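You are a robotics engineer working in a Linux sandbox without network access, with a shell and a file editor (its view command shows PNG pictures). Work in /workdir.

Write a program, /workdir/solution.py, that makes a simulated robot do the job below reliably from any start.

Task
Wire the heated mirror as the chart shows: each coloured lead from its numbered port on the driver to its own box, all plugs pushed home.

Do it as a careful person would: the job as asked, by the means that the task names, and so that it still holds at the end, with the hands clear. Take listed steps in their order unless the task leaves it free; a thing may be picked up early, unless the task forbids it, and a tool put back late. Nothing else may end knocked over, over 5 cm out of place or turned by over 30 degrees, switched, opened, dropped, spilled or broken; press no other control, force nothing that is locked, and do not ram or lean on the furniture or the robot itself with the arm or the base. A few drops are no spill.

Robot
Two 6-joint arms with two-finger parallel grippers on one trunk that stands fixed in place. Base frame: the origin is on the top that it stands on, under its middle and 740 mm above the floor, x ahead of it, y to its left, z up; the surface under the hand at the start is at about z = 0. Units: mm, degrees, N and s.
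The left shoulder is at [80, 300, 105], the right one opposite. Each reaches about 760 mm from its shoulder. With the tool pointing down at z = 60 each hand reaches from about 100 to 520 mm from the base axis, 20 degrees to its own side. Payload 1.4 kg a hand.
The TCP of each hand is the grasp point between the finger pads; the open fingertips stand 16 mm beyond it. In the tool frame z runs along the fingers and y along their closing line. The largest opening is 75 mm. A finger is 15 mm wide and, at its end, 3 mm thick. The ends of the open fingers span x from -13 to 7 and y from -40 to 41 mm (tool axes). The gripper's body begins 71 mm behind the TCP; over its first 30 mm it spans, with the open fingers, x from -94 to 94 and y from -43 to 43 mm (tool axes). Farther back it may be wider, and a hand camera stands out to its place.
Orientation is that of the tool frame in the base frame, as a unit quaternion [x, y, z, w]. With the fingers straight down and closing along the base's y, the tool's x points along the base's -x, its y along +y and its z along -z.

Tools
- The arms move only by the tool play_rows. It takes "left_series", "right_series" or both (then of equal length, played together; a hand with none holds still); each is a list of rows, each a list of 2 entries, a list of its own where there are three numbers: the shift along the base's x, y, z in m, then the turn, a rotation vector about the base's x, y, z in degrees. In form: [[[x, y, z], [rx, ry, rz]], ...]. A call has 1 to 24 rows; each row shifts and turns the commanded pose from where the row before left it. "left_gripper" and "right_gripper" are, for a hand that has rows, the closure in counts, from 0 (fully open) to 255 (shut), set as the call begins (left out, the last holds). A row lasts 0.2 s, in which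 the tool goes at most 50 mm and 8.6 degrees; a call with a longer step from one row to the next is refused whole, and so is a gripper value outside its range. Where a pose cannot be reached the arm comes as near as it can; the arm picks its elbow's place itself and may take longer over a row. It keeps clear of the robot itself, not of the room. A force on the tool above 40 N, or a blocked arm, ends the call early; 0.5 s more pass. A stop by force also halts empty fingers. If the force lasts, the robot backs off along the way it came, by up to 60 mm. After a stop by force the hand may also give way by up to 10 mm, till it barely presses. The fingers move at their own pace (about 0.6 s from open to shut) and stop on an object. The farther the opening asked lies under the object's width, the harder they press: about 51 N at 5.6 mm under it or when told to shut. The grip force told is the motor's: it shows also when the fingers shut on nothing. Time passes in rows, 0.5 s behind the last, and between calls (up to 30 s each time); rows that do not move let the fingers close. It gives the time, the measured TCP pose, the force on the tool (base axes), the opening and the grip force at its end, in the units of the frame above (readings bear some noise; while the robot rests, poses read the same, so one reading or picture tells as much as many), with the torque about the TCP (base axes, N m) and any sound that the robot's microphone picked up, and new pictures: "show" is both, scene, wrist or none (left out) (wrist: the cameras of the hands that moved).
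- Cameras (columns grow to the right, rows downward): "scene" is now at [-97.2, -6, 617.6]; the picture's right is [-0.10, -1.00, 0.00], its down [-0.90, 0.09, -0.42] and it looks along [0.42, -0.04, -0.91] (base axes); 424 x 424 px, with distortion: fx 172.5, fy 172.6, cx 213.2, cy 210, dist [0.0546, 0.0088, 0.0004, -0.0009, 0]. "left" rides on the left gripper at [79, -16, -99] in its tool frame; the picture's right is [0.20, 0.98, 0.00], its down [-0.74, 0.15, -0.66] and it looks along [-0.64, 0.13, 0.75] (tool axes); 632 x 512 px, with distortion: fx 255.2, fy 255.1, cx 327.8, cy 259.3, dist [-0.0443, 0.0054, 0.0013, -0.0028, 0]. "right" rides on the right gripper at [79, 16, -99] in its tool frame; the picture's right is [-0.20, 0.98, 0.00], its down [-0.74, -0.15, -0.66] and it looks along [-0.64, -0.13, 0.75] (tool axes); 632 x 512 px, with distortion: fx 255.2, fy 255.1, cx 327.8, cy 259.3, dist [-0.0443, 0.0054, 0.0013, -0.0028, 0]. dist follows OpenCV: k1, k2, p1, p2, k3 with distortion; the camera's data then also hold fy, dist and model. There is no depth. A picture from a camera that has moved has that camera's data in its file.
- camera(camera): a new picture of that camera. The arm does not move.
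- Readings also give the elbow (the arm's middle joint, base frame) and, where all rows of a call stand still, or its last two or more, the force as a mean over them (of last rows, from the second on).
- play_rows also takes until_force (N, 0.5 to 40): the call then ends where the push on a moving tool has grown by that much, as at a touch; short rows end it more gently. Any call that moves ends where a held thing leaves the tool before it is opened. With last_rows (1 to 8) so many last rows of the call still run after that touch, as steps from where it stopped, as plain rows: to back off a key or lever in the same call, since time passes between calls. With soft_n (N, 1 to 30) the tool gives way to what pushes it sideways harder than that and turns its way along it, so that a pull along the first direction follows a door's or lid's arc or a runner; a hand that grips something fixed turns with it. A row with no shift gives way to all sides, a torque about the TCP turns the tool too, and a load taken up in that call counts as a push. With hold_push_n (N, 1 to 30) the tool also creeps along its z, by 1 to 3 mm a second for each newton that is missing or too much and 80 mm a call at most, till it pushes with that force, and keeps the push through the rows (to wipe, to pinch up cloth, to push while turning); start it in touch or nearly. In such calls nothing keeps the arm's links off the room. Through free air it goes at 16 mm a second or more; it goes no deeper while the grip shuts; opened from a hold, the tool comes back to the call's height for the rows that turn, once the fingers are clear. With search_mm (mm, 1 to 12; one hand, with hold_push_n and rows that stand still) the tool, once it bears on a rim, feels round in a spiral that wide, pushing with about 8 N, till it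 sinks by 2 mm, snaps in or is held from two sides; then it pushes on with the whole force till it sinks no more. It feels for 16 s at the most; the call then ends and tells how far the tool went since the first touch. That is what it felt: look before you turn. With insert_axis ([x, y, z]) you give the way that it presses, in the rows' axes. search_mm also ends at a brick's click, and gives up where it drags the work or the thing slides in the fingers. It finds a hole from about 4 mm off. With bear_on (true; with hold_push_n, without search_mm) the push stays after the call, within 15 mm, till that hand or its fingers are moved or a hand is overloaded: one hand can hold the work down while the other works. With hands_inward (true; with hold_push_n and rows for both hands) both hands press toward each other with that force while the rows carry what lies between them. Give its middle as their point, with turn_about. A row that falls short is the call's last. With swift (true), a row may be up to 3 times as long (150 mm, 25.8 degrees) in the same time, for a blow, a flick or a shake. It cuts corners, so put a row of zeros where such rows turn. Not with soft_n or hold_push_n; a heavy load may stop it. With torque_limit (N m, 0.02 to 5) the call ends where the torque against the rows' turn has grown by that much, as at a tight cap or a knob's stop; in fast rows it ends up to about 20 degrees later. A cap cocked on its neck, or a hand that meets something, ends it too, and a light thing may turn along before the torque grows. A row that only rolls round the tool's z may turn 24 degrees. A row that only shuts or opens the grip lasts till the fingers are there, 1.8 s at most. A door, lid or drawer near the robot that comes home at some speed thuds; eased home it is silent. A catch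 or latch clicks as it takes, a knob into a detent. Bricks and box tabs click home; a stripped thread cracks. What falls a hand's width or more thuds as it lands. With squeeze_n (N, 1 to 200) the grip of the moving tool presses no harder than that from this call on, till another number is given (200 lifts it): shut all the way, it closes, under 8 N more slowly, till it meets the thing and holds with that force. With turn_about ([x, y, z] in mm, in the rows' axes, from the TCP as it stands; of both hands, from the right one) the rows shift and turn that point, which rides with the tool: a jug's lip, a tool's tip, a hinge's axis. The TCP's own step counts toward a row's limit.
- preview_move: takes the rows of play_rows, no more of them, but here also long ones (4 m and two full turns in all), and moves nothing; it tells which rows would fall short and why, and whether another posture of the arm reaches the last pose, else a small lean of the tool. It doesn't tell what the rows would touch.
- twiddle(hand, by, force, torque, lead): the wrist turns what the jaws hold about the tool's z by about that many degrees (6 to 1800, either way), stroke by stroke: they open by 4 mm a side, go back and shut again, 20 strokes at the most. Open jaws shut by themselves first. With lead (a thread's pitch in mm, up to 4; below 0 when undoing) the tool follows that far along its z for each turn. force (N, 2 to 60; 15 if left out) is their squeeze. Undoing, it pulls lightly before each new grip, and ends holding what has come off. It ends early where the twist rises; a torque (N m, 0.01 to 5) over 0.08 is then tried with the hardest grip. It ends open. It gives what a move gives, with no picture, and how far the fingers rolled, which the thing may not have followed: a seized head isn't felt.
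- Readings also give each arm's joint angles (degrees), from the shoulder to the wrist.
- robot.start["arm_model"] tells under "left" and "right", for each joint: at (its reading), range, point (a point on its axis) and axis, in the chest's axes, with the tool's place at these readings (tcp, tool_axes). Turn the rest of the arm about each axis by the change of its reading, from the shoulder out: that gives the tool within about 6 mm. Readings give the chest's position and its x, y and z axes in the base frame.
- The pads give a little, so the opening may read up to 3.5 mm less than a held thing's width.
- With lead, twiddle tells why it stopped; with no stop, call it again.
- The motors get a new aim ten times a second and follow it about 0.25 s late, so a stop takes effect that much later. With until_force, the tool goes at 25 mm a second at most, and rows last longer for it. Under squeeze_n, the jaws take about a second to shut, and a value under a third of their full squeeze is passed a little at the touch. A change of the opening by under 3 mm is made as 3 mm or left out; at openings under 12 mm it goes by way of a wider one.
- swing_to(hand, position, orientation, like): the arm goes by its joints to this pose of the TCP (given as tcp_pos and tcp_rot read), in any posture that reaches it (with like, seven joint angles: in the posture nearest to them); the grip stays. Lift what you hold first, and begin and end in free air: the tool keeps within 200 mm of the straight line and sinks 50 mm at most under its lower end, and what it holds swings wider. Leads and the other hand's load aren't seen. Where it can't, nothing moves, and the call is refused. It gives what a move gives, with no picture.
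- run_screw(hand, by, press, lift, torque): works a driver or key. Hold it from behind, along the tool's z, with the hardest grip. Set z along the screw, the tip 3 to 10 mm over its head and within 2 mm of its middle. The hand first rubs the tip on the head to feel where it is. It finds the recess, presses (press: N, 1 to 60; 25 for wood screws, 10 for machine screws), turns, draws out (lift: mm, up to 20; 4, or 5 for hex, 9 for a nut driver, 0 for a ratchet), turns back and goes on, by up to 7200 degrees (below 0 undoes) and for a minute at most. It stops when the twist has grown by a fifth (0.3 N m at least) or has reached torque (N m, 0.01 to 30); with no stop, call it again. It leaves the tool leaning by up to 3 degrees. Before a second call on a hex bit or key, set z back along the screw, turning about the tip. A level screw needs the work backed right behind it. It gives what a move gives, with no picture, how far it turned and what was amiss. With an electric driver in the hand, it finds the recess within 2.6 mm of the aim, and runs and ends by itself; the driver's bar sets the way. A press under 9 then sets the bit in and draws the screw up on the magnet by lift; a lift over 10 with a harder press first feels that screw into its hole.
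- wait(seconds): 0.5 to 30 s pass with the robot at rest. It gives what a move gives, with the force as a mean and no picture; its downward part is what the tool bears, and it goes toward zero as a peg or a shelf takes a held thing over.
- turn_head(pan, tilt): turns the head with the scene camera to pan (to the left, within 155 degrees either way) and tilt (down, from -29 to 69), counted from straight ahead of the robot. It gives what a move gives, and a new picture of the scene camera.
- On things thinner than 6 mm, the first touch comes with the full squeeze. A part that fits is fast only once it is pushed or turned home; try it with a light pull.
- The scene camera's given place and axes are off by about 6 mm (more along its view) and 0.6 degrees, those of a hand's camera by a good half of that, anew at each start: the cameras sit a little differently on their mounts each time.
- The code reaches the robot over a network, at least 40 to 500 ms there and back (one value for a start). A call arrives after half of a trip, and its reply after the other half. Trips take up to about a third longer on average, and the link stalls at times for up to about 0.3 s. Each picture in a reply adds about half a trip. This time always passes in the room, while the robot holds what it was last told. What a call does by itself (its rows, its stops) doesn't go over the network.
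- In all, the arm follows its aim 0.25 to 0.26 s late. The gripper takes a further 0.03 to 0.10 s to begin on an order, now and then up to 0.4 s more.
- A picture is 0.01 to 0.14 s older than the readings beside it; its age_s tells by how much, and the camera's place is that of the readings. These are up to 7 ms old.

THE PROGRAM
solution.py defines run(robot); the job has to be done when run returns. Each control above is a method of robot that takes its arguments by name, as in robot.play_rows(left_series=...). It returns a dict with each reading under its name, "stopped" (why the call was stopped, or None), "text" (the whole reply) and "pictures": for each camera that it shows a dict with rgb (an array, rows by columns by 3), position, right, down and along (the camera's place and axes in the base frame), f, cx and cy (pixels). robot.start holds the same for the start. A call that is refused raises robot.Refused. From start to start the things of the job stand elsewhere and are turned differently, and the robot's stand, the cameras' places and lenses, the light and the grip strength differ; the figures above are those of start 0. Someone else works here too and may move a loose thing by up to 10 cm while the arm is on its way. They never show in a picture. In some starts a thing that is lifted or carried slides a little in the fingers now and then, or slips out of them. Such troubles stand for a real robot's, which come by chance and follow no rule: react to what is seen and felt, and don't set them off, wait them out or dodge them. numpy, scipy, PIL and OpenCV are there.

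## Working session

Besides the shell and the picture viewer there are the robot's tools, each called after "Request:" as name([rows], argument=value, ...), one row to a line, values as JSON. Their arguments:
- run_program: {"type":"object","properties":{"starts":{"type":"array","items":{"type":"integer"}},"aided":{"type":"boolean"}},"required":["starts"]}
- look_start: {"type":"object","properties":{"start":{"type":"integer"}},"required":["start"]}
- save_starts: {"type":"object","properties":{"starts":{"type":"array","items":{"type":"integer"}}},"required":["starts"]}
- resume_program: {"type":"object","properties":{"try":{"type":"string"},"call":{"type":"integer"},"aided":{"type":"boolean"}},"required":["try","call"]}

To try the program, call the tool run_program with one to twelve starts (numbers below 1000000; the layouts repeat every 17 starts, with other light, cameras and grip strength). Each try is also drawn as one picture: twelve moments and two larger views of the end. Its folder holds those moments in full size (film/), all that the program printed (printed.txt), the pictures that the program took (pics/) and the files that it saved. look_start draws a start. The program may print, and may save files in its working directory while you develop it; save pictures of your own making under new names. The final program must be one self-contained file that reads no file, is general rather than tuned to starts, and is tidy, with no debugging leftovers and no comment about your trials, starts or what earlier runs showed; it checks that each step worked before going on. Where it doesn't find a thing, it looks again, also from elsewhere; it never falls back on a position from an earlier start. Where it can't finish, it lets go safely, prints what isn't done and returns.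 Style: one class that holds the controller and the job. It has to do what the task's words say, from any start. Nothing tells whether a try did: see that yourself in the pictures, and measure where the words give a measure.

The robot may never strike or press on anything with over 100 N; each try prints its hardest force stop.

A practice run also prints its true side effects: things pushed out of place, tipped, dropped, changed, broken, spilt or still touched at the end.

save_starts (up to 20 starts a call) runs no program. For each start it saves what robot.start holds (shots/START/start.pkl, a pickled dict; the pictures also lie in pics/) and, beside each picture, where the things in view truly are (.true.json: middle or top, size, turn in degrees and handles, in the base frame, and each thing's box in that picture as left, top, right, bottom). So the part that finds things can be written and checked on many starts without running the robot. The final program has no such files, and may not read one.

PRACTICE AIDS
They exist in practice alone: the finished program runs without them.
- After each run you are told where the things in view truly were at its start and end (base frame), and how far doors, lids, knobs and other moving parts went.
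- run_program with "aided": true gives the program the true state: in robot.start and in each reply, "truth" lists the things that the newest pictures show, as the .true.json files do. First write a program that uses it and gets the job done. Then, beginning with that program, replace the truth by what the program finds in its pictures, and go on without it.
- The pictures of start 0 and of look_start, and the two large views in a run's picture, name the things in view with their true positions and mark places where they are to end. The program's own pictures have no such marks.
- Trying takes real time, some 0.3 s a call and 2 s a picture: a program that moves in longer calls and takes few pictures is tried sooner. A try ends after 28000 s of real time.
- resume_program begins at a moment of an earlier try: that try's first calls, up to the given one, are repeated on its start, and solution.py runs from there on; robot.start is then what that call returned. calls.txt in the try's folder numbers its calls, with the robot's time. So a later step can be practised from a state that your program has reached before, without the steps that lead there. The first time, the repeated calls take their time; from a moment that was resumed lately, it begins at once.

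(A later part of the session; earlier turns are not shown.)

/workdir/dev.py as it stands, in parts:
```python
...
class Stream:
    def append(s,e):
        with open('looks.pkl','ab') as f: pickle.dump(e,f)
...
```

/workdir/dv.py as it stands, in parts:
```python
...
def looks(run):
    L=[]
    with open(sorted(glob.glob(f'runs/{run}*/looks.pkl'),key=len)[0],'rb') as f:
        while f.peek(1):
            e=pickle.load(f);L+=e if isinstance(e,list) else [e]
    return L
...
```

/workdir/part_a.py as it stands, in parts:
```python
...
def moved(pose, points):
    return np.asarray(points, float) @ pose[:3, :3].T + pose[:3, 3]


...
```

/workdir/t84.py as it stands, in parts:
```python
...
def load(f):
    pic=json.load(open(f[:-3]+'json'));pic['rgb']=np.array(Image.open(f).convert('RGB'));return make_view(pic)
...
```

View /workdir/v/a.png

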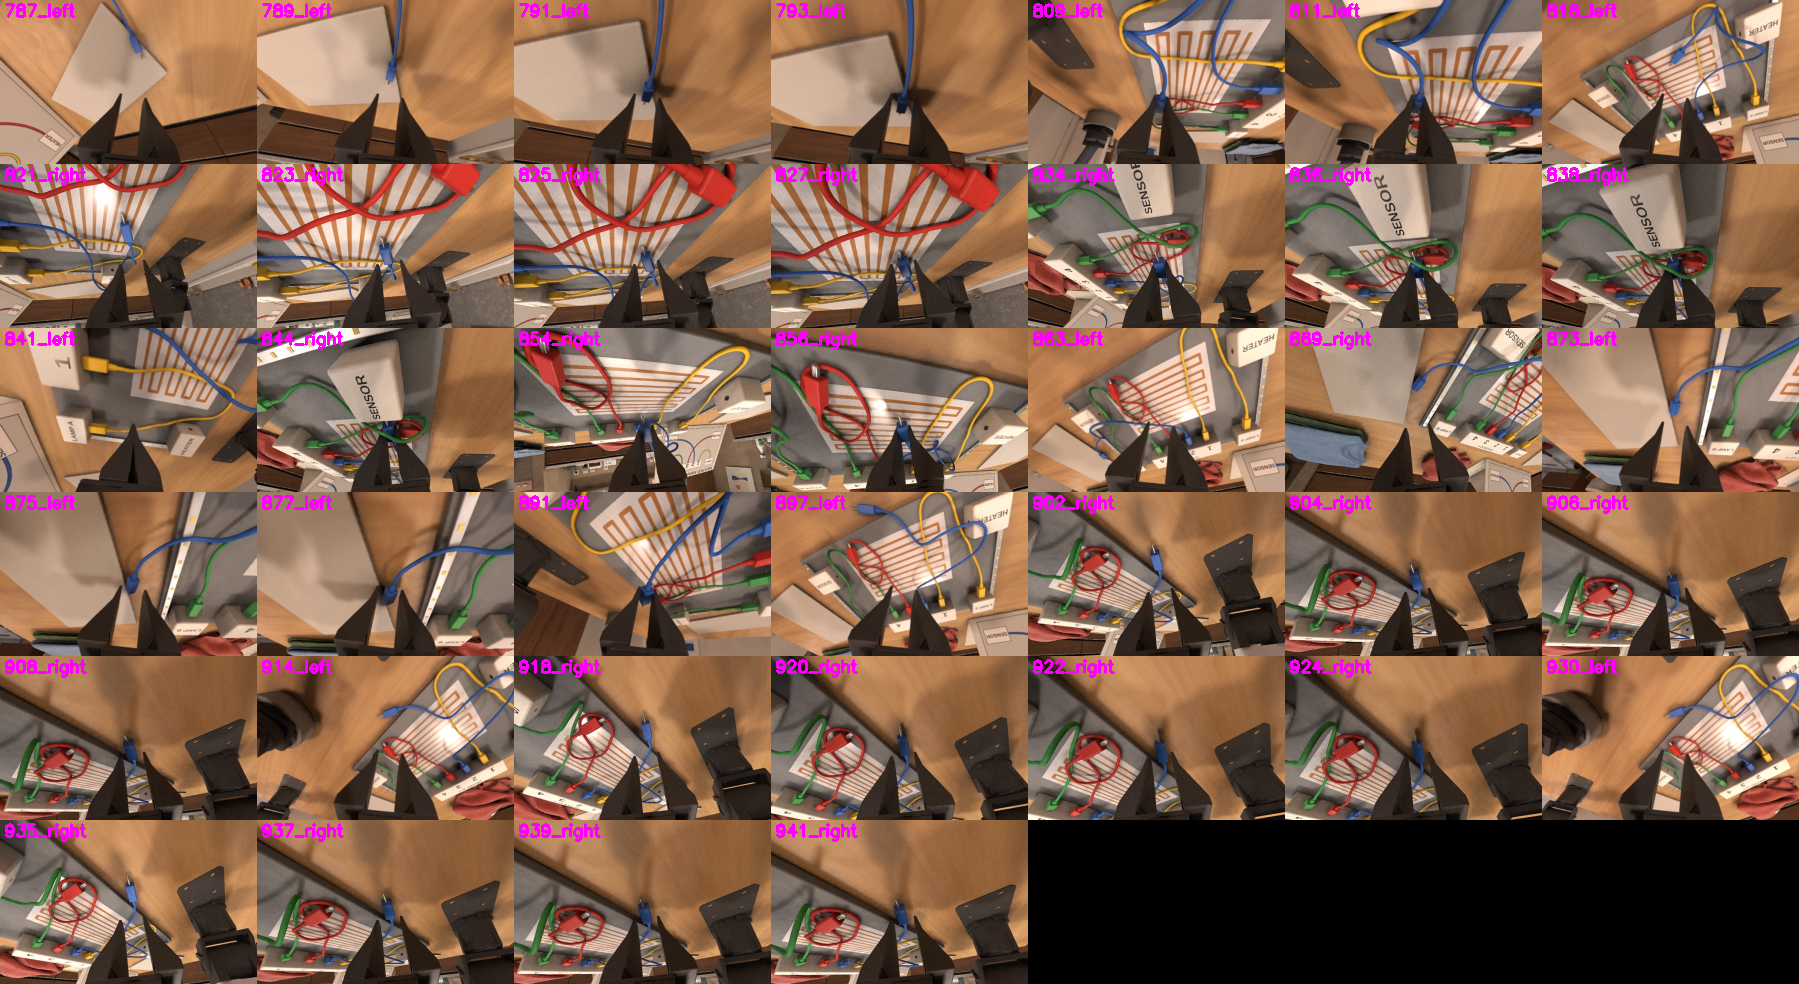

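```bash
cd /workdir && cat > t86.py <<'EOF'
import pickle,numpy as np
R=pickle.load(open('lays.pkl','rb'));w=lambda a:(a+180)%360-180
np.set_printoptions(precision=0,suppress=True,linewidth=200)
D=[]
for r in R:
    side=-r[10];sp,p=r[7],r[8];bend=w(sp[2]-np.degrees(np.arctan2(sp[1]+230*side,sp[0])))*side
    D.append((not r[2].isdigit(),('yellow','green','red','blue').index(r[1]),r[3],sp[0],side*sp[1],(side*sp[2]+45)%360-45,bend,np.linalg.norm((p-sp)[:2]),w(p[2]-sp[2])*side,r[5]%7))
D=np.array(D,float)
for second in (0,1):
    E=D[D[:,0]==second]
    for lo,hi in zip((-120,-70,-40,-15,15,30,45,70),(-70,-40,-15,15,30,45,70,120)):
        F=E[(E[:,6]>=lo)&(E[:,6]<hi)]
        if len(F): print(second,'bend',lo,hi,len(F),'disp med %.0f p90 %.0f max %.0f'%(np.median(F[:,7]),np.percentile(F[:,7],90),F[:,7].max()),'turn med %.0f'%np.median(F[:,8]),'>25:',(F[:,7]>25).sum())
E=D[(D[:,0]==1)&(D[:,2]==1)]
for c in range(4):
    print(('yellow','green','red','blue')[c]);F=E[E[:,1]==c];F=F[np.lexsort((F[:,3],F[:,4],F[:,5]))]
    print(' | '.join('%d,%d,%d g%d: %d %+d'%(f[3],f[4],f[5],f[9],f[7],f[8]) for f in F))
EOF
python3 t86.py
```

```text
0 bend -120 -70 6 disp med 5 p90 38 max 64 turn med 60 >25: 1
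0 bend -70 -40 10 disp med 7 p90 11 max 15 turn med 36 >25: 0
0 bend -40 -15 19 disp med 7 p90 11 max 12 turn med 13 >25: 0
0 bend -15 15 96 disp med 4 p90 10 max 21 turn med -4 >25: 0
0 bend 15 30 66 disp med 5 p90 12 max 45 turn med -16 >25: 4
0 bend 30 45 32 disp med 3 p90 8 max 33 turn med -25 >25: 1
0 bend 45 70 9 disp med 3 p90 6 max 6 turn med -34 >25: 0
0 bend 70 120 1 disp med 1 p90 1 max 1 turn med -48 >25: 0
1 bend -120 -70 42 disp med 10 p90 30 max 119 turn med 5 >25: 5
1 bend -70 -40 35 disp med 3 p90 17 max 26 turn med -2 >25: 1
1 bend -40 -15 15 disp med 4 p90 24 max 28 turn med -36 >25: 2
1 bend -15 15 126 disp med 3 p90 26 max 74 turn med -22 >25: 14
1 bend 15 30 66 disp med 5 p90 40 max 46 turn med -20 >25: 22
1 bend 30 45 42 disp med 3 p90 25 max 70 turn med -32 >25: 5
1 bend 45 70 1 disp med 3 p90 3 max 3 turn med -18 >25: 0
yellow
10,135,-12 g0: 2 +5 | 10,135,-12 g0: 5 +17 | 10,150,-12 g0: 3 +19 | 10,150,-12 g5: 49 -53 | 10,150,-12 g5: 31 -37 | 10,150,-12 g5: 22 +98 | 10,150,-12 g0: 119 +174 | 10,150,-12 g5: 31 -43 | 10,150,-12 g5: 45 -50 | 10,150,-12 g4: 9 +75 | -95,60,96 g2: 0 -10 | -95,60,96 g2: 0 -7 | -20,135,96 g2: 4 -44 | -20,135,96 g6: 3 -43 | -95,-60,108 g1: 3 +0 | -95,-15,108 g1: 8 +3 | -95,-15,108 g2: 3 +7 | -95,0,108 g1: 1 +57 | -95,0,108 g2: 2 -15 | -95,45,108 g2: 2 -8 | -80,60,108 g2: 3 -9 | -95,-60,120 g2: 21 +15 | -95,-60,120 g2: 20 +14 | -50,-60,120 g1: 55 +7 | -50,-60,120 g5: 52 +6 | -35,-60,120 g1: 46 -8 | 10,-60,120 g1: 34 -43 | -95,-15,120 g1: 3 +3 | -95,-15,120 g1: 1 +1 | -95,-15,120 g1: 1 -2 | -95,-15,120 g5: 1 -3 | -95,0,120 g5: 4 -1 | -80,0,120 g2: 5 -8 | -95,30,120 g2: 3 -3 | -50,-75,132 g1: 6 +25 | -50,-75,132 g1: 43 -13 | -35,-75,132 g5: 29 -12 | -80,-60,132 g1: 38 +9 | -80,-60,132 g1: 39 +11 | -50,-60,132 g5: 36 -7 | -35,-60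,132 g1: 6 +11 | -20,-60,132 g1: 33 +29 | -65,-30,132 g1: 23 -13 | -65,-15,132 g1: 12 -22 | -80,0,132 g1: 1 -19 | -65,0,132 g1: 1 -30 | -65,0,132 g6: 3 -38 | -50,15,132 g5: 2 -24 | -80,30,132 g2: 6 -42 | -80,-60,144 g1: 12 +75 | -80,-15,144 g1: 3 -40
green
10,150,-12 g0: 11 -11 | 10,150,24 g2: 8 +21 | 10,150,36 g1: 2 +27 | -95,-60,108 g1: 24 +26 | -95,-15,108 g1: 1 -1 | -95,0,108 g2: 2 +1 | -5,150,108 g1: 42 -66 | -80,-30,120 g1: 2 -10 | -95,-15,120 g1: 0 -3 | -80,-15,120 g1: 2 -10 | -80,0,120 g1: 2 -20 | -80,0,120 g1: 1 -22 | -65,0,120 g1: 1 -31 | -65,0,120 g1: 0 -23 | -80,30,120 g1: 3 -9 | -80,30,120 g1: 2 -6 | -35,30,120 g1: 4 -56 | -35,30,120 g1: 8 -45 | -80,45,120 g1: 3 -14 | -95,60,120 g6: 4 -31 | -80,60,120 g2: 1 -14 | -80,60,120 g1: 2 -19 | -5,150,120 g1: 5 -21 | -80,-60,132 g1: 37 +8 | -80,-60,132 g1: 32 +6 | -80,-60,132 g1: 34 +7 | -65,-60,132 g1: 39 +1 | -65,-60,132 g1: 38 +1 | -50,-60,132 g1: 44 -6 | -50,-60,132 g1: 42 -6 | -50,-60,132 g1: 42 -9 | -80,-15,132 g2: 3 -22 | -65,-15,132 g1: 5 -20 | -65,0,132 g1: 7 -21 | -65,0,132 g1: 0 -25 | -95,15,132 g1: 4 -18 | -50,15,132 g1: 6 -28 | -50,15,132 g1: 4 -27 | -5,150,132 g1: 52 -86 | -80,-60,144 g1: 31 -3 | -80,-60,144 g1: 26 -6 | -80,-60,144 g1: 27 -5 | -80,-60,144 g1: 34 -1 | -80,-60,144 g1: 25 -6 | -80,-60,144 g1: 35 -1 | -65,-30,144 g1: 4 -30 | -80,0,144 g1: 1 -31 | -80,0,144 g2: 3 -17 | -80,0,144 g2: 1 -20 | -80,0,144 g1: 2 +45 | -80,0,144 g2: 0 -17
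red
-110,90,60 g0: 12 -33 | -95,60,96 g0: 5 -24 | -50,0,108 g6: 2 -10 | -80,15,108 g0: 2 -36 | -95,45,108 g0: 11 -50 | -35,-120,120 g1: 40 -11 | -50,-60,120 g1: 2 -24 | -95,-30,120 g5: 0 -3 | -95,-15,120 g1: 0 -6 | -95,-15,120 g0: 2 -26 | -95,-15,120 g1: 1 -3 | -95,-15,120 g4: 2 -54 | -65,0,120 g0: 3 -68 | -95,15,120 g0: 41 -69 | -95,15,120 g1: 0 -8 | -80,15,120 g0: 18 -73 | -80,15,120 g0: 19 -72 | -80,15,120 g0: 2 -55 | -80,15,120 g0: 3 -63 | -80,15,120 g6: 3 -22 | -80,15,120 g0: 3 -70 | -80,15,120 g0: 2 -75 | -80,15,120 g0: 36 -85 | -80,15,120 g4: 25 -73 | -20,-90,132 g1: 5 -23 | -20,-90,132 g1: 16 -60 | -80,-60,132 g1: 3 -26 | -80,-60,132 g1: 2 +36 | -80,-45,132 g1: 1 +32 | -65,-45,132 g5: 1 -26 | -65,-30,132 g1: 1 -27 | -65,-30,132 g1: 2 -27 | -50,-30,132 g5: 1 -30 | -80,-15,132 g0: 39 -79 | -80,0,132 g2: 3 -16 | -80,0,132 g1: 1 -45 | -80,0,132 g5: 1 -40 | -65,0,132 g1: 1 -40 | -65,0,132 g1: 3 -56 | -80,15,132 g2: 3 -44 | -80,15,132 g6: 1 -37 | -50,15,132 g2: 2 -51 | -65,30,132 g2: 1 -43 | -50,30,132 g1: 2 -43 | -80,-15,144 g1: 0 -47
blue
-35,75,84 g0: 16 -57 | -95,-15,108 g2: 2 -6 | -95,0,108 g2: 1 -3 | -50,0,108 g2: 3 -35 | -95,15,108 g2: 1 -1 | -95,-30,120 g1: 1 -7 | -50,-30,120 g1: 5 -17 | -80,-15,120 g1: 3 +2 | -50,-15,120 g2: 1 -17 | -50,-15,120 g1: 1 -21 | -80,0,120 g1: 3 -21 | -65,0,120 g1: 2 -36 | -65,0,120 g0: 30 -99 | -65,0,120 g0: 2 -52 | -50,0,120 g0: 4 +23 | -95,15,120 g2: 3 -12 | -95,15,120 g2: 2 -9 | -80,15,120 g1: 2 -20 | -80,15,120 g2: 1 -30 | -80,15,120 g2: 1 -28 | -65,15,120 g1: 2 -35 | -50,15,120 g2: 4 -37 | -80,30,120 g1: 2 -19 | -80,30,120 g0: 28 -74 | -80,60,120 g2: 1 -24 | -80,60,120 g0: 73 -96 | -80,60,120 g2: 8 -35 | -20,-90,132 g1: 11 +15 | -65,-75,132 g1: 19 -33 | -95,-30,132 g1: 8 +6 | -95,-15,132 g1: 3 -18 | -80,0,132 g2: 1 -35 | -80,15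,132 g2: 1 -37 | -80,15,132 g2: 1 -38 | -80,-30,144 g1: 2 -42 | -95,-15,144 g1: 2 -24 | -95,-15,144 g1: 1 -26 | -80,-15,144 g1: 0 -40 | -80,-15,144 g1: 1 -41 | -80,-15,144 g1: 1 -35 | -80,-15,144 g1: 2 -32 | -80,-15,144 g1: 1 -38 | -80,-15,144 g1: 2 -26 | -65,-15,144 g1: 0 -51 | -80,0,144 g1: 3 -42 | -80,0,144 g1: 3 -43 | -80,0,144 g1: 0 -39 | -80,0,144 g2: 1 -44 | -65,0,144 g1: 2 -42 | -50,0,144 g2: 2 -27 | -65,-15,156 g2: 3 -17
```

```bash
cd /workdir && for r in 039_start35 039_start39 039_start18 039_start45 043_start74 039_start37 040_start42 043_start82; do echo == $r; grep -E "endings LAMP|plan \w+ LAMP.*(END lean)|INSERT \w+ \w+ (5|12) " runs/$r/trace.txt | cut -c1-190 | grep -B3 -E "INSERT \w+ \w+ (5|12) " | awk '!s[substr($0,10,20)]++'; grep -E "endings LAMP" runs/$r/trace.txt | cut -c1-190; done; cat t37.py | head -50
```

```text
== 039_start35
256  402  plan green LAMP B from [ -17.8 -106.3  -47.4] [inf inf inf inf 4.  inf inf 1.6 2.4 2.7 inf 1.5 1.5 3.6] 12 END lean 0
326  494 INSERT green right 12 LAMP B lean 0 mirror [ 298.2 -137.1    0.2] [(294, -132, 27, -89.0, 0)]
134  228  endings LAMP B [6.1 6.4 7.6 inf inf inf inf 0.4 inf inf inf 1.  1.  inf] [-42 -42 -42   0   0   0   0   0   0   0   0   0   0   0] calls 5
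457  660  endings LAMP A [ 0.7  inf  2.6  inf  1.2  1.1  inf  5.7  inf 11.8  inf  9.8  2.2  inf] [  0   0  20   0   0   0   0  20   0 -30   0   0  20   0] calls 14
== 039_start39
212  373  plan green LAMP B from [ -20.8 -134.9  -55.2] [inf inf inf inf inf inf inf 1.6 2.6 2.5 inf 1.7 1.7 3.5] 7 END lean 0
374  585  endings LAMP A [ 0.8  inf  inf  inf  1.3  1.5  inf  5.7  inf 11.9  inf  8.9  1.9  inf] [  0   0   0   0   0 -20   0  30   0 -30   0   0  30   0] calls 9
376  588  plan yellow LAMP A from [  -6.2 -300.9  -73.2] [inf inf inf inf inf inf inf 5.5 inf inf inf 6.6 5.4 inf] 12 END lean 30
384  606 INSERT yellow right 12 LAMP A lean 30 mirror [ 288.1 -225.3  -12. ] [(298, -220, 27, -102.0, 0)]
--
576  930 INSERT yellow left 5 LAMP A lean -20 mirror [ 288.2 -222.5  -11.9] [(298, -220, 27, -102.0, 0)]
156  278  endings LAMP B [inf inf inf inf inf inf inf 0.7 inf inf inf 1.2 1.2 inf] [0 0 0 0 0 0 0 0 0 0 0 0 0 0] calls 4
374  585  endings LAMP A [ 0.8  inf  inf  inf  1.3  1.5  inf  5.7  inf 11.9  inf  8.9  1.9  inf] [  0   0   0   0   0 -20   0  30   0 -30   0   0  30   0] calls 9
== 039_start18
331  496  plan green LAMP B from [  10.4 -150.2  -23.8] [inf inf inf inf inf inf inf 2.1 inf inf inf 1.8 1.5 inf] 12 END lean 0
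402  587 INSERT green right 12 LAMP B lean 0 mirror [ 298.2 -137.3    0.2] [(294, -133, 27, -89.0, 0)]
520  740  endings LAMP A [ 0.8  inf  2.6  inf  1.2  1.1  inf  2.7  inf 11.8  inf  9.7  1.8  inf] [-10   0  20   0   0   0   0  42   0 -30   0   0  10   0] calls 16
551  790  plan yellow LAMP A from [-92.8 -17.1 115.8] [inf inf inf 3.6 inf inf inf 2.7 3.4 3.7 3.9 inf 2.3 inf] 12 END lean 10
558  809 INSERT yellow right 12 LAMP A lean 10 mirror [ 298.1 -137.1   -0. ] [(294, -133, 27, -89.0, 0)]
152  247  endings LAMP B [6.  6.4 7.5 inf inf inf inf 0.4 inf inf inf 1.1 1.  inf] [-42 -42 -42   0   0   0   0   0   0   0   0   0   0   0] calls 5
520  740  endings LAMP A [ 0.8  inf  2.6  inf  1.2  1.1  inf  2.7  inf 11.8  inf  9.7  1.8  inf] [-10   0  20   0   0   0   0  42   0 -30   0   0  10   0] calls 16
== 039_start45
176  303  plan green LAMP B from [ -20.9 -133.2  -48.5] [inf inf inf inf inf inf inf 0.8 inf 2.2 inf 1.7 1.5 3. ] 7 END lean 0
185  328 INSERT green right 12 LAMP B lean 0 mirror [ 317.7 -149.5    4. ] [(319, -152, 27, -86.0, 0)]
123  214  endings LAMP B [6.7 7.4 7.3 inf inf inf inf 0.5 inf inf inf 1.  1.  inf] [-42 -42 -42   0   0   0   0   0   0   0   0   0   0   0] calls 4
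300  493  endings LAMP A [0.6 inf 5.8 inf 1.2 1.1 inf 1.8 inf inf inf 9.4 1.9 inf] [ 0  0 30  0  0  0  0 30  0  0  0  0 30  0] calls 9
== 043_start74
311  490  endings LAMP B [11.9  inf 10.7  inf 12.2  6.2  inf  0.8  5.9  2.1  inf  1.3  1.2  inf] [-30   0 -10   0   0 -30   0   0 -30 -10   0   0   0   0] calls 6
341  547  plan green LAMP B from [-14.1 -98.8 -46. ] [2.7 inf inf inf 3.7 3.7 inf inf 3.2 2.4 3.7 inf 1.7 4.6] 12 END lean 0
348  567 INSERT green right 12 LAMP B lean 0 mirror [237.5 -10.2 -10.4] [(242, -6, 27, -100.0, 0)]
100  163  endings LAMP A [ 0.6  inf  inf  inf  1.1  1.1  inf  9.8  6.5 11.1  5.4 12.7  5.8  inf] [ 0  0  0  0  0  0  0 10 20  0 20  0 10  0] calls 5
311  490  endings LAMP B [11.9  inf 10.7  inf 12.2  6.2  inf  0.8  5.9  2.1  inf  1.3  1.2  inf] [-30   0 -10   0   0 -30   0   0 -30 -10   0   0   0   0] calls 6
== 039_start37
385  662  plan green LAMP B from [ -22.3 -150.   -61.1] [inf inf inf inf inf inf inf 1.1 inf inf inf inf 1.6 3.2] 7 END lean 0
394  688 INSERT green right 12 LAMP B lean 0 mirror [ 313.3 -188.    10.6] [(305, -188, 27, -79.0, 0)]
112  185  endings LAMP A [0.7 1.4 1.2 inf 1.3 1.1 inf 1.4 inf inf inf 9.1 1.8 inf] [ 0  0  0  0  0  0  0 30  0  0  0  0 30  0] calls 10
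331  565  endings LAMP B [inf inf inf inf inf inf inf 0.7 inf inf inf 1.2 1.1 inf] [0 0 0 0 0 0 0 0 0 0 0 0 0 0] calls 4
== 040_start42
307  548  endings LAMP A [ 0.8  inf  1.6  inf  1.3  1.3  inf  8.2  inf  inf  inf 10.8  7.4  inf] [ 0  0  0  0  0  0  0 20  0  0  0  0 10  0] calls 5
337  605  plan yellow LAMP A from [-29.9 119.1 -63.2] [4.  inf inf inf inf 4.8 inf 6.5 inf inf 5.4 inf 7.3 inf] 0 END lean 0
351  647 INSERT yellow left 5 LAMP A lean 0 mirror [ 316.4 -165.1    6. ] [(321, -173, 27, -86.0, 0)]
139  263  endings LAMP B [inf inf 9.7 inf inf inf inf 0.7 inf inf inf 1.1 1.1 inf] [  0   0 -42   0   0   0   0   0   0   0   0   0   0   0] calls 4
307  548  endings LAMP A [ 0.8  inf  1.6  inf  1.3  1.3  inf  8.2  inf  inf  inf 10.8  7.4  inf] [ 0  0  0  0  0  0  0 20  0  0  0  0 10  0] calls 5
== 043_start82
243  451  plan green LAMP B from [ -20.5 -149.2  -55.2] [inf inf inf inf inf inf inf 1.6 inf inf inf inf 1.7 inf] 7 END lean 0
358  625  endings LAMP A [ 0.8  inf  1.6  inf  1.3  1.1  inf  9.3  inf  inf  inf 11.5  9.1  inf] [-10   0   0   0   0   0   0   0   0   0   0   0  30   0] calls 5
388  676  plan yellow LAMP A from [-25.6 121.4 -62.6] [inf inf inf inf inf 4.6 inf inf 4.9 inf 4.8 inf 7.5 inf] 5 END lean 0
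399  706 INSERT yellow left 5 LAMP A lean 0 mirror [ 317.8 -194.2    4.1] [(317, -199, 27, -87.0, 0)]
188  356  endings LAMP B [inf inf inf inf inf inf inf 0.7 inf inf inf 1.2 1.2 inf] [0 0 0 0 0 0 0 0 0 0 0 0 0 0] calls 4
358  625  endings LAMP A [ 0.8  inf  1.6  inf  1.3  1.1  inf  9.3  inf  inf  inf 11.5  9.1  inf] [-10   0   0   0   0   0   0   0   0   0   0   0  30   0] calls 5
# offline check of the planner over all layouts: sequence of moves for each plug
import json,glob,time,sys,pickle
exec(open('part_a.py').read()+open('part_b.py').read())
np.set_printoptions(precision=0,suppress=True,linewidth=200)
class R:
    start={}
M=pickle.load(open('mirrors.pkl','rb'))
class S(MirrorWirer):
    def park(s,h): pass
    def find_brace(s,braces,push,margin,count):
        b=body_clearance(push.hand,tool_pose(push.hand,loaded(push.hand,push.joints,push.point,push.force)))
        return 1 if b>0 and (s.brace_costs(braces,push)-braces.cost)[np.argsort(s.brace_costs(braces,push))[:3]].min()<1 else None
W={'yellow':['1','LAMP A'],'blue':['2','SENSOR'],'red':['3','HEATER'],'green':['4','LAMP B']}
for st in map(int,sys.argv[1:]):
    T=[t for f in glob.glob(f'shots/{st}/pics/*.true.json') for t in (lambda j:j if isinstance(j,list) else j.get('things',[]))(json.load(open(f)))]
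    s=S(R);s.estimate[12:]=M[st];s.wiring=W;out='%d %s'%(st,s.estimate[12:])
    for c in ('green','yellow','blue','red'):
        P=[t for t in T if t['name']==c+' plug']
        if not P: continue
        t=min(P,key=lambda t:norm(np.array(t['centre'])-s.mirror[:3,3]));plug=flat_pose(*t['centre'],180+wrapped(2*(t['yaw']+90))/2);s.origins[c]=plug;txt=''
        for name in W[c]:
            txt+=' |';s.weigh_endings(name)
            for i in range(5):
                m=min(s.plan(c,plug,name),key=lambda m:m.cost);txt+=' %s%d'%(m.hand[0],m.index%7)+('(%.1f)'%m.cost if i==0 else '')
                if m.ends or np.isinf(m.cost): break
                k=np.argmin(np.abs(SPOTS-m.spot).sum((1,2)));bend=s.bends(c)[k];txt+='b%d'%bend if abs(bend)>25 else '';plug=s.mirror@m.spot@turned(z=-SPRING_BACK*bend)
            s.seated[name]=c;s.expect_other_end(c,name);p=s.last_seen[c];plug=flat_pose(*p[:2],7,heading_of(p-moved(s.mirror,(0,-150*s.side(c),0)))-15*s.side(c))
        out+=' '+c[0].upper()+txt[2:]
    print(' '.join(out.replace('. ',' ').replace('.]',']').split()))
```

```bash
cd /workdir && cat > t87.py <<'EOF'
import glob,re,numpy as np
out=[]
for f in sorted(glob.glob('runs/039*/trace.txt')+glob.glob('runs/04[03]*/trace.txt')):
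    L=[l for l in open(f).read().split('\n') if 'look ' not in l]
    for i,l in enumerate(L):
        m=re.search(r'INSERT (\w+) \w+ (\d+) (.+?) lean',l)
        if m: c,g,n=m[1],int(m[2]),m[3]
        m=re.search(r'push (\d+)\s*$',l)
        if m and ' at [' in L[i+1]:
            t=re.search(r'at \[([^\]]*)\] true \[([^\]]*)\]',L[i+1])
            if t: out.append((f.split('/')[1],n,g%7,int(m[1]),float(t[1].split()[0]),float(t[2].split()[0])-(2 if c=='blue' else 0),'snap' in ''.join(L[i+1:i+4])))
x=np.array([o[5] for o in out]);print(len(x));print(np.histogram(x,np.arange(-14,1.1,1))[0])
for o in sorted(out,key=lambda o:-o[5])[:25]: print(o)
EOF
python3 t87.py
```

```text
316
[ 4  6  5  6  4  6  3 10 37 93 74 34 24  3  0]
('040_start63', 'LAMP A', 0, 14, -3.7, -0.3, True)
('043_start83', 'HEATER', 3, 20, -1.4, -0.7, True)
('039_start40', '3', 0, 20, -2.1, -1.0, True)
('039_start44', 'SENSOR', 3, 20, -2.8, -1.1, False)
('039_start44', 'SENSOR', 3, 26, -2.7, -1.1, False)
('039_start44', 'SENSOR', 3, 14, -1.4, -1.1, False)
('039_start44', 'SENSOR', 3, 20, -1.3, -1.1, False)
('039_start44', 'SENSOR', 3, 26, -0.4, -1.1, False)
('039_start44', 'SENSOR', 3, 16, -1.3, -1.1, False)
('039_start44', 'SENSOR', 3, 22, -2.1, -1.1, False)
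('039_start44', 'SENSOR', 3, 16, -0.9, -1.1, False)
('039_start44', 'SENSOR', 3, 24, -0.5, -1.1, False)
('039_start44', 'SENSOR', 3, 16, -1.1, -1.1, False)
('039_start44', 'SENSOR', 3, 24, -0.7, -1.1, False)
('039_start44', 'SENSOR', 3, 16, -1.2, -1.1, True)
('043_start74', 'SENSOR', 4, 16, -0.3, -1.3, False)
('043_start74', 'SENSOR', 4, 24, -0.1, -1.3, False)
('043_start74', 'SENSOR', 4, 33, -0.0, -1.3, False)
('043_start74', 'SENSOR', 4, 16, -0.9, -1.3, True)
('039_start39', '2', 0, 14, -2.4, -1.6, True)
('043_start80', '4', 0, 20, -3.1, -1.7, True)
('043_start74', 'SENSOR', 4, 26, -3.0, -1.8, False)
('039_start40', 'LAMP B', 0, 20, -3.3, -1.9, True)
('043_start74', 'SENSOR', 4, 16, -0.9, -2.0, False)
('043_start74', 'SENSOR', 4, 24, -0.8, -2.0, False)
```

```bash
cd /workdir && cat > t88.py <<'EOF'
# height of lying plugs by crossing the rays of the overlook and the hover
import sys,glob,pickle,re
exec(open('part_a.py').read()+open('part_b.py').read())
np.set_printoptions(precision=1,suppress=True)
def stream(p):
    with open(p,'rb') as f:
        while True:
            try: yield pickle.load(f)
            except EOFError: return
def cross(e1,p1,e2,p2):
    a,b=(p1-e1)/norm(p1-e1),(p2-e2)/norm(p2-e2);t=np.linalg.lstsq(np.c_[a,-b],e2-e1,rcond=None)[0];A,B=e1+t[0]*a,e2+t[1]*b
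    return B,norm(A-B),np.degrees(np.arccos(a@b))
out=[]
for r in sorted(sum([glob.glob('runs/%s_*'%a) for a in sys.argv[1:]],[])):
    K={}
    for e in stream(r+'/looks.pkl'):
        if 'camera' in e: K[e['n']]=(e['camera'][:3,3],e['mirror'],e['reg'])
    first=None
    for l in open(r+'/trace.txt'):
        m=re.search(r'(\d+) +\d+ +seek \w+ calls \d+ \[([^\]]*)\]',l)
        if m and int(m[1]) in K:
            e,M,reg=K[int(m[1])];first=(moved(inv(M),e),np.array(m[2].split(),float)[:3]) if reg else None;k=0
        m=re.search(r'(\d+) +\d+ +plug \[([^\]]*)\] \[\(([^)]*)\)',l)
        if m and first and K[int(m[1])][2]:
            e,M,reg=K[int(m[1])];p=moved(inv(M),np.array(m[2].split(),float)[:3]);B,miss,ang=cross(*first,moved(inv(M),e),p);k+=1
            out.append((r[5:],int(m[1]),k,p,B[2]-p[2],miss,ang,float(m[3].split(',')[2])-p[2]))
A=np.array([o[4:] for o in out]);print(len(A))
for lo,hi in ((0,10),(10,15),(15,20),(20,30),(30,50),(50,180)):
    B=A[(A[:,2]>=lo)&(A[:,2]<hi)];print(lo,hi,len(B),'dz',np.percentile(B[:,0]-B[:,3],(1,10,50,90,99)),'miss',np.percentile(B[:,1],(50,90,99)))
for o in out:
    if (o[4]>3.5 and o[6]>15) or o[7]>3.5: print(*o[:4],'dz %.1f miss %.1f angle %.0f true dz %.1f'%o[4:])
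EOF
python3 t88.py 032 035 036 037 038 039 040 043
```

```text
1000
0 10 26 dz [-12.   -5.4  -0.5   4.1  17. ] miss [0.2 2.1 3.4]
10 15 44 dz [-3.9 -3.4 -0.5  0.7  2. ] miss [0.2 0.5 1.1]
15 20 105 dz [-4.4 -2.6 -0.9  0.4  1.7] miss [0.3 0.7 1.3]
20 30 197 dz [-2.7 -1.4 -0.5  0.4  1.2] miss [0.3 0.6 1. ]
30 50 443 dz [-3.3 -1.2 -0.6  0.3  1.5] miss [0.3 0.9 1.3]
50 180 185 dz [-2.8 -1.1 -0.2  0.5  1.3] miss [0.2 0.6 2.5]
032_start27 191 1 [ 12.  154.7  21.6] dz 4.1 miss 0.3 angle 20 true dz 2.4
032_start28 151 1 [ 24.6 151.   20. ] dz 2.3 miss 1.4 angle 18 true dz 4.0
035_start27 390 1 [-62.4  71.8  19.8] dz 7.8 miss 1.2 angle 14 true dz 8.2
039_start41 521 1 [-94.  -55.5  18.7] dz 5.4 miss 0.7 angle 34 true dz 4.3
039_start42 458 1 [ -6.9 140.7  21. ] dz 5.3 miss 0.2 angle 50 true dz 9.0
039_start42 469 1 [ -6.7 141.5  23.5] dz 3.1 miss 0.5 angle 46 true dz 6.5
039_start42 471 2 [ -6.6 141.7  22. ] dz 3.6 miss 0.7 angle 46 true dz 8.0
039_start42 495 1 [ -9.4 134.6  24.2] dz 3.8 miss 0.2 angle 66 true dz 4.8
039_start42 497 2 [ -8.6 134.7  21.3] dz 5.8 miss 0.1 angle 58 true dz 7.7
039_start42 506 1 [ -9.4 134.6  24.4] dz 3.7 miss 0.3 angle 57 true dz 4.6
039_start42 508 2 [ -9.1 135.1  24.8] dz 3.9 miss 0.0 angle 49 true dz 4.2
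039_start42 625 1 [ 15.8 159.9  20.1] dz 5.8 miss 0.2 angle 12 true dz 3.9
039_start42 720 2 [ 14.6 163.9  20. ] dz -0.4 miss 1.3 angle 16 true dz 4.0
039_start44 218 1 [ 22.2 153.6  18.6] dz 3.0 miss 1.2 angle 15 true dz 5.4
039_start44 220 2 [ 22.2 153.9  19.7] dz 0.7 miss 1.5 angle 34 true dz 4.3
040_start42 584 2 [-32.6  18.7  20.2] dz 2.9 miss 0.7 angle 60 true dz 4.8
040_start53 510 1 [  18.4 -147.4   19.4] dz 1.1 miss 0.9 angle 10 true dz 5.6
040_start60 358 1 [  15.5 -149.7   19.2] dz 1.9 miss 1.0 angle 15 true dz 3.8
040_start60 360 2 [  16.4 -150.3   19.4] dz 0.3 miss 0.4 angle 37 true dz 3.6
040_start60 715 1 [-65.2   4.5  19.8] dz 4.0 miss 0.3 angle 53 true dz 2.2
040_start65 624 2 [-43.7  20.   20.4] dz 2.1 miss 0.8 angle 61 true dz 3.6
043_start75 459 1 [-48.5  60.3  20.6] dz 3.6 miss 0.1 angle 57 true dz 3.4
043_start76 622 1 [-34.4  11.6  21.3] dz 1.2 miss 1.0 angle 36 true dz 3.7
043_start76 624 2 [-34.1  14.1  20.6] dz 1.6 miss 0.9 angle 60 true dz 4.4
043_start78 177 1 [ 23.  151.9  19.3] dz -0.2 miss 1.0 angle 11 true dz 3.7
043_start78 179 2 [ 23.2 152.5  18.9] dz -0.4 miss 1.3 angle 27 true dz 4.1
043_start78 832 1 [-47.7  -0.1  21.8] dz 4.7 miss 0.4 angle 38 true dz 3.2
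043_start84 163 1 [  13.6 -148.9   19.5] dz 2.8 miss 0.8 angle 25 true dz 4.5
043_start84 793 1 [-35.2  96.1  20.7] dz 4.1 miss 0.1 angle 41 true dz 1.3
```

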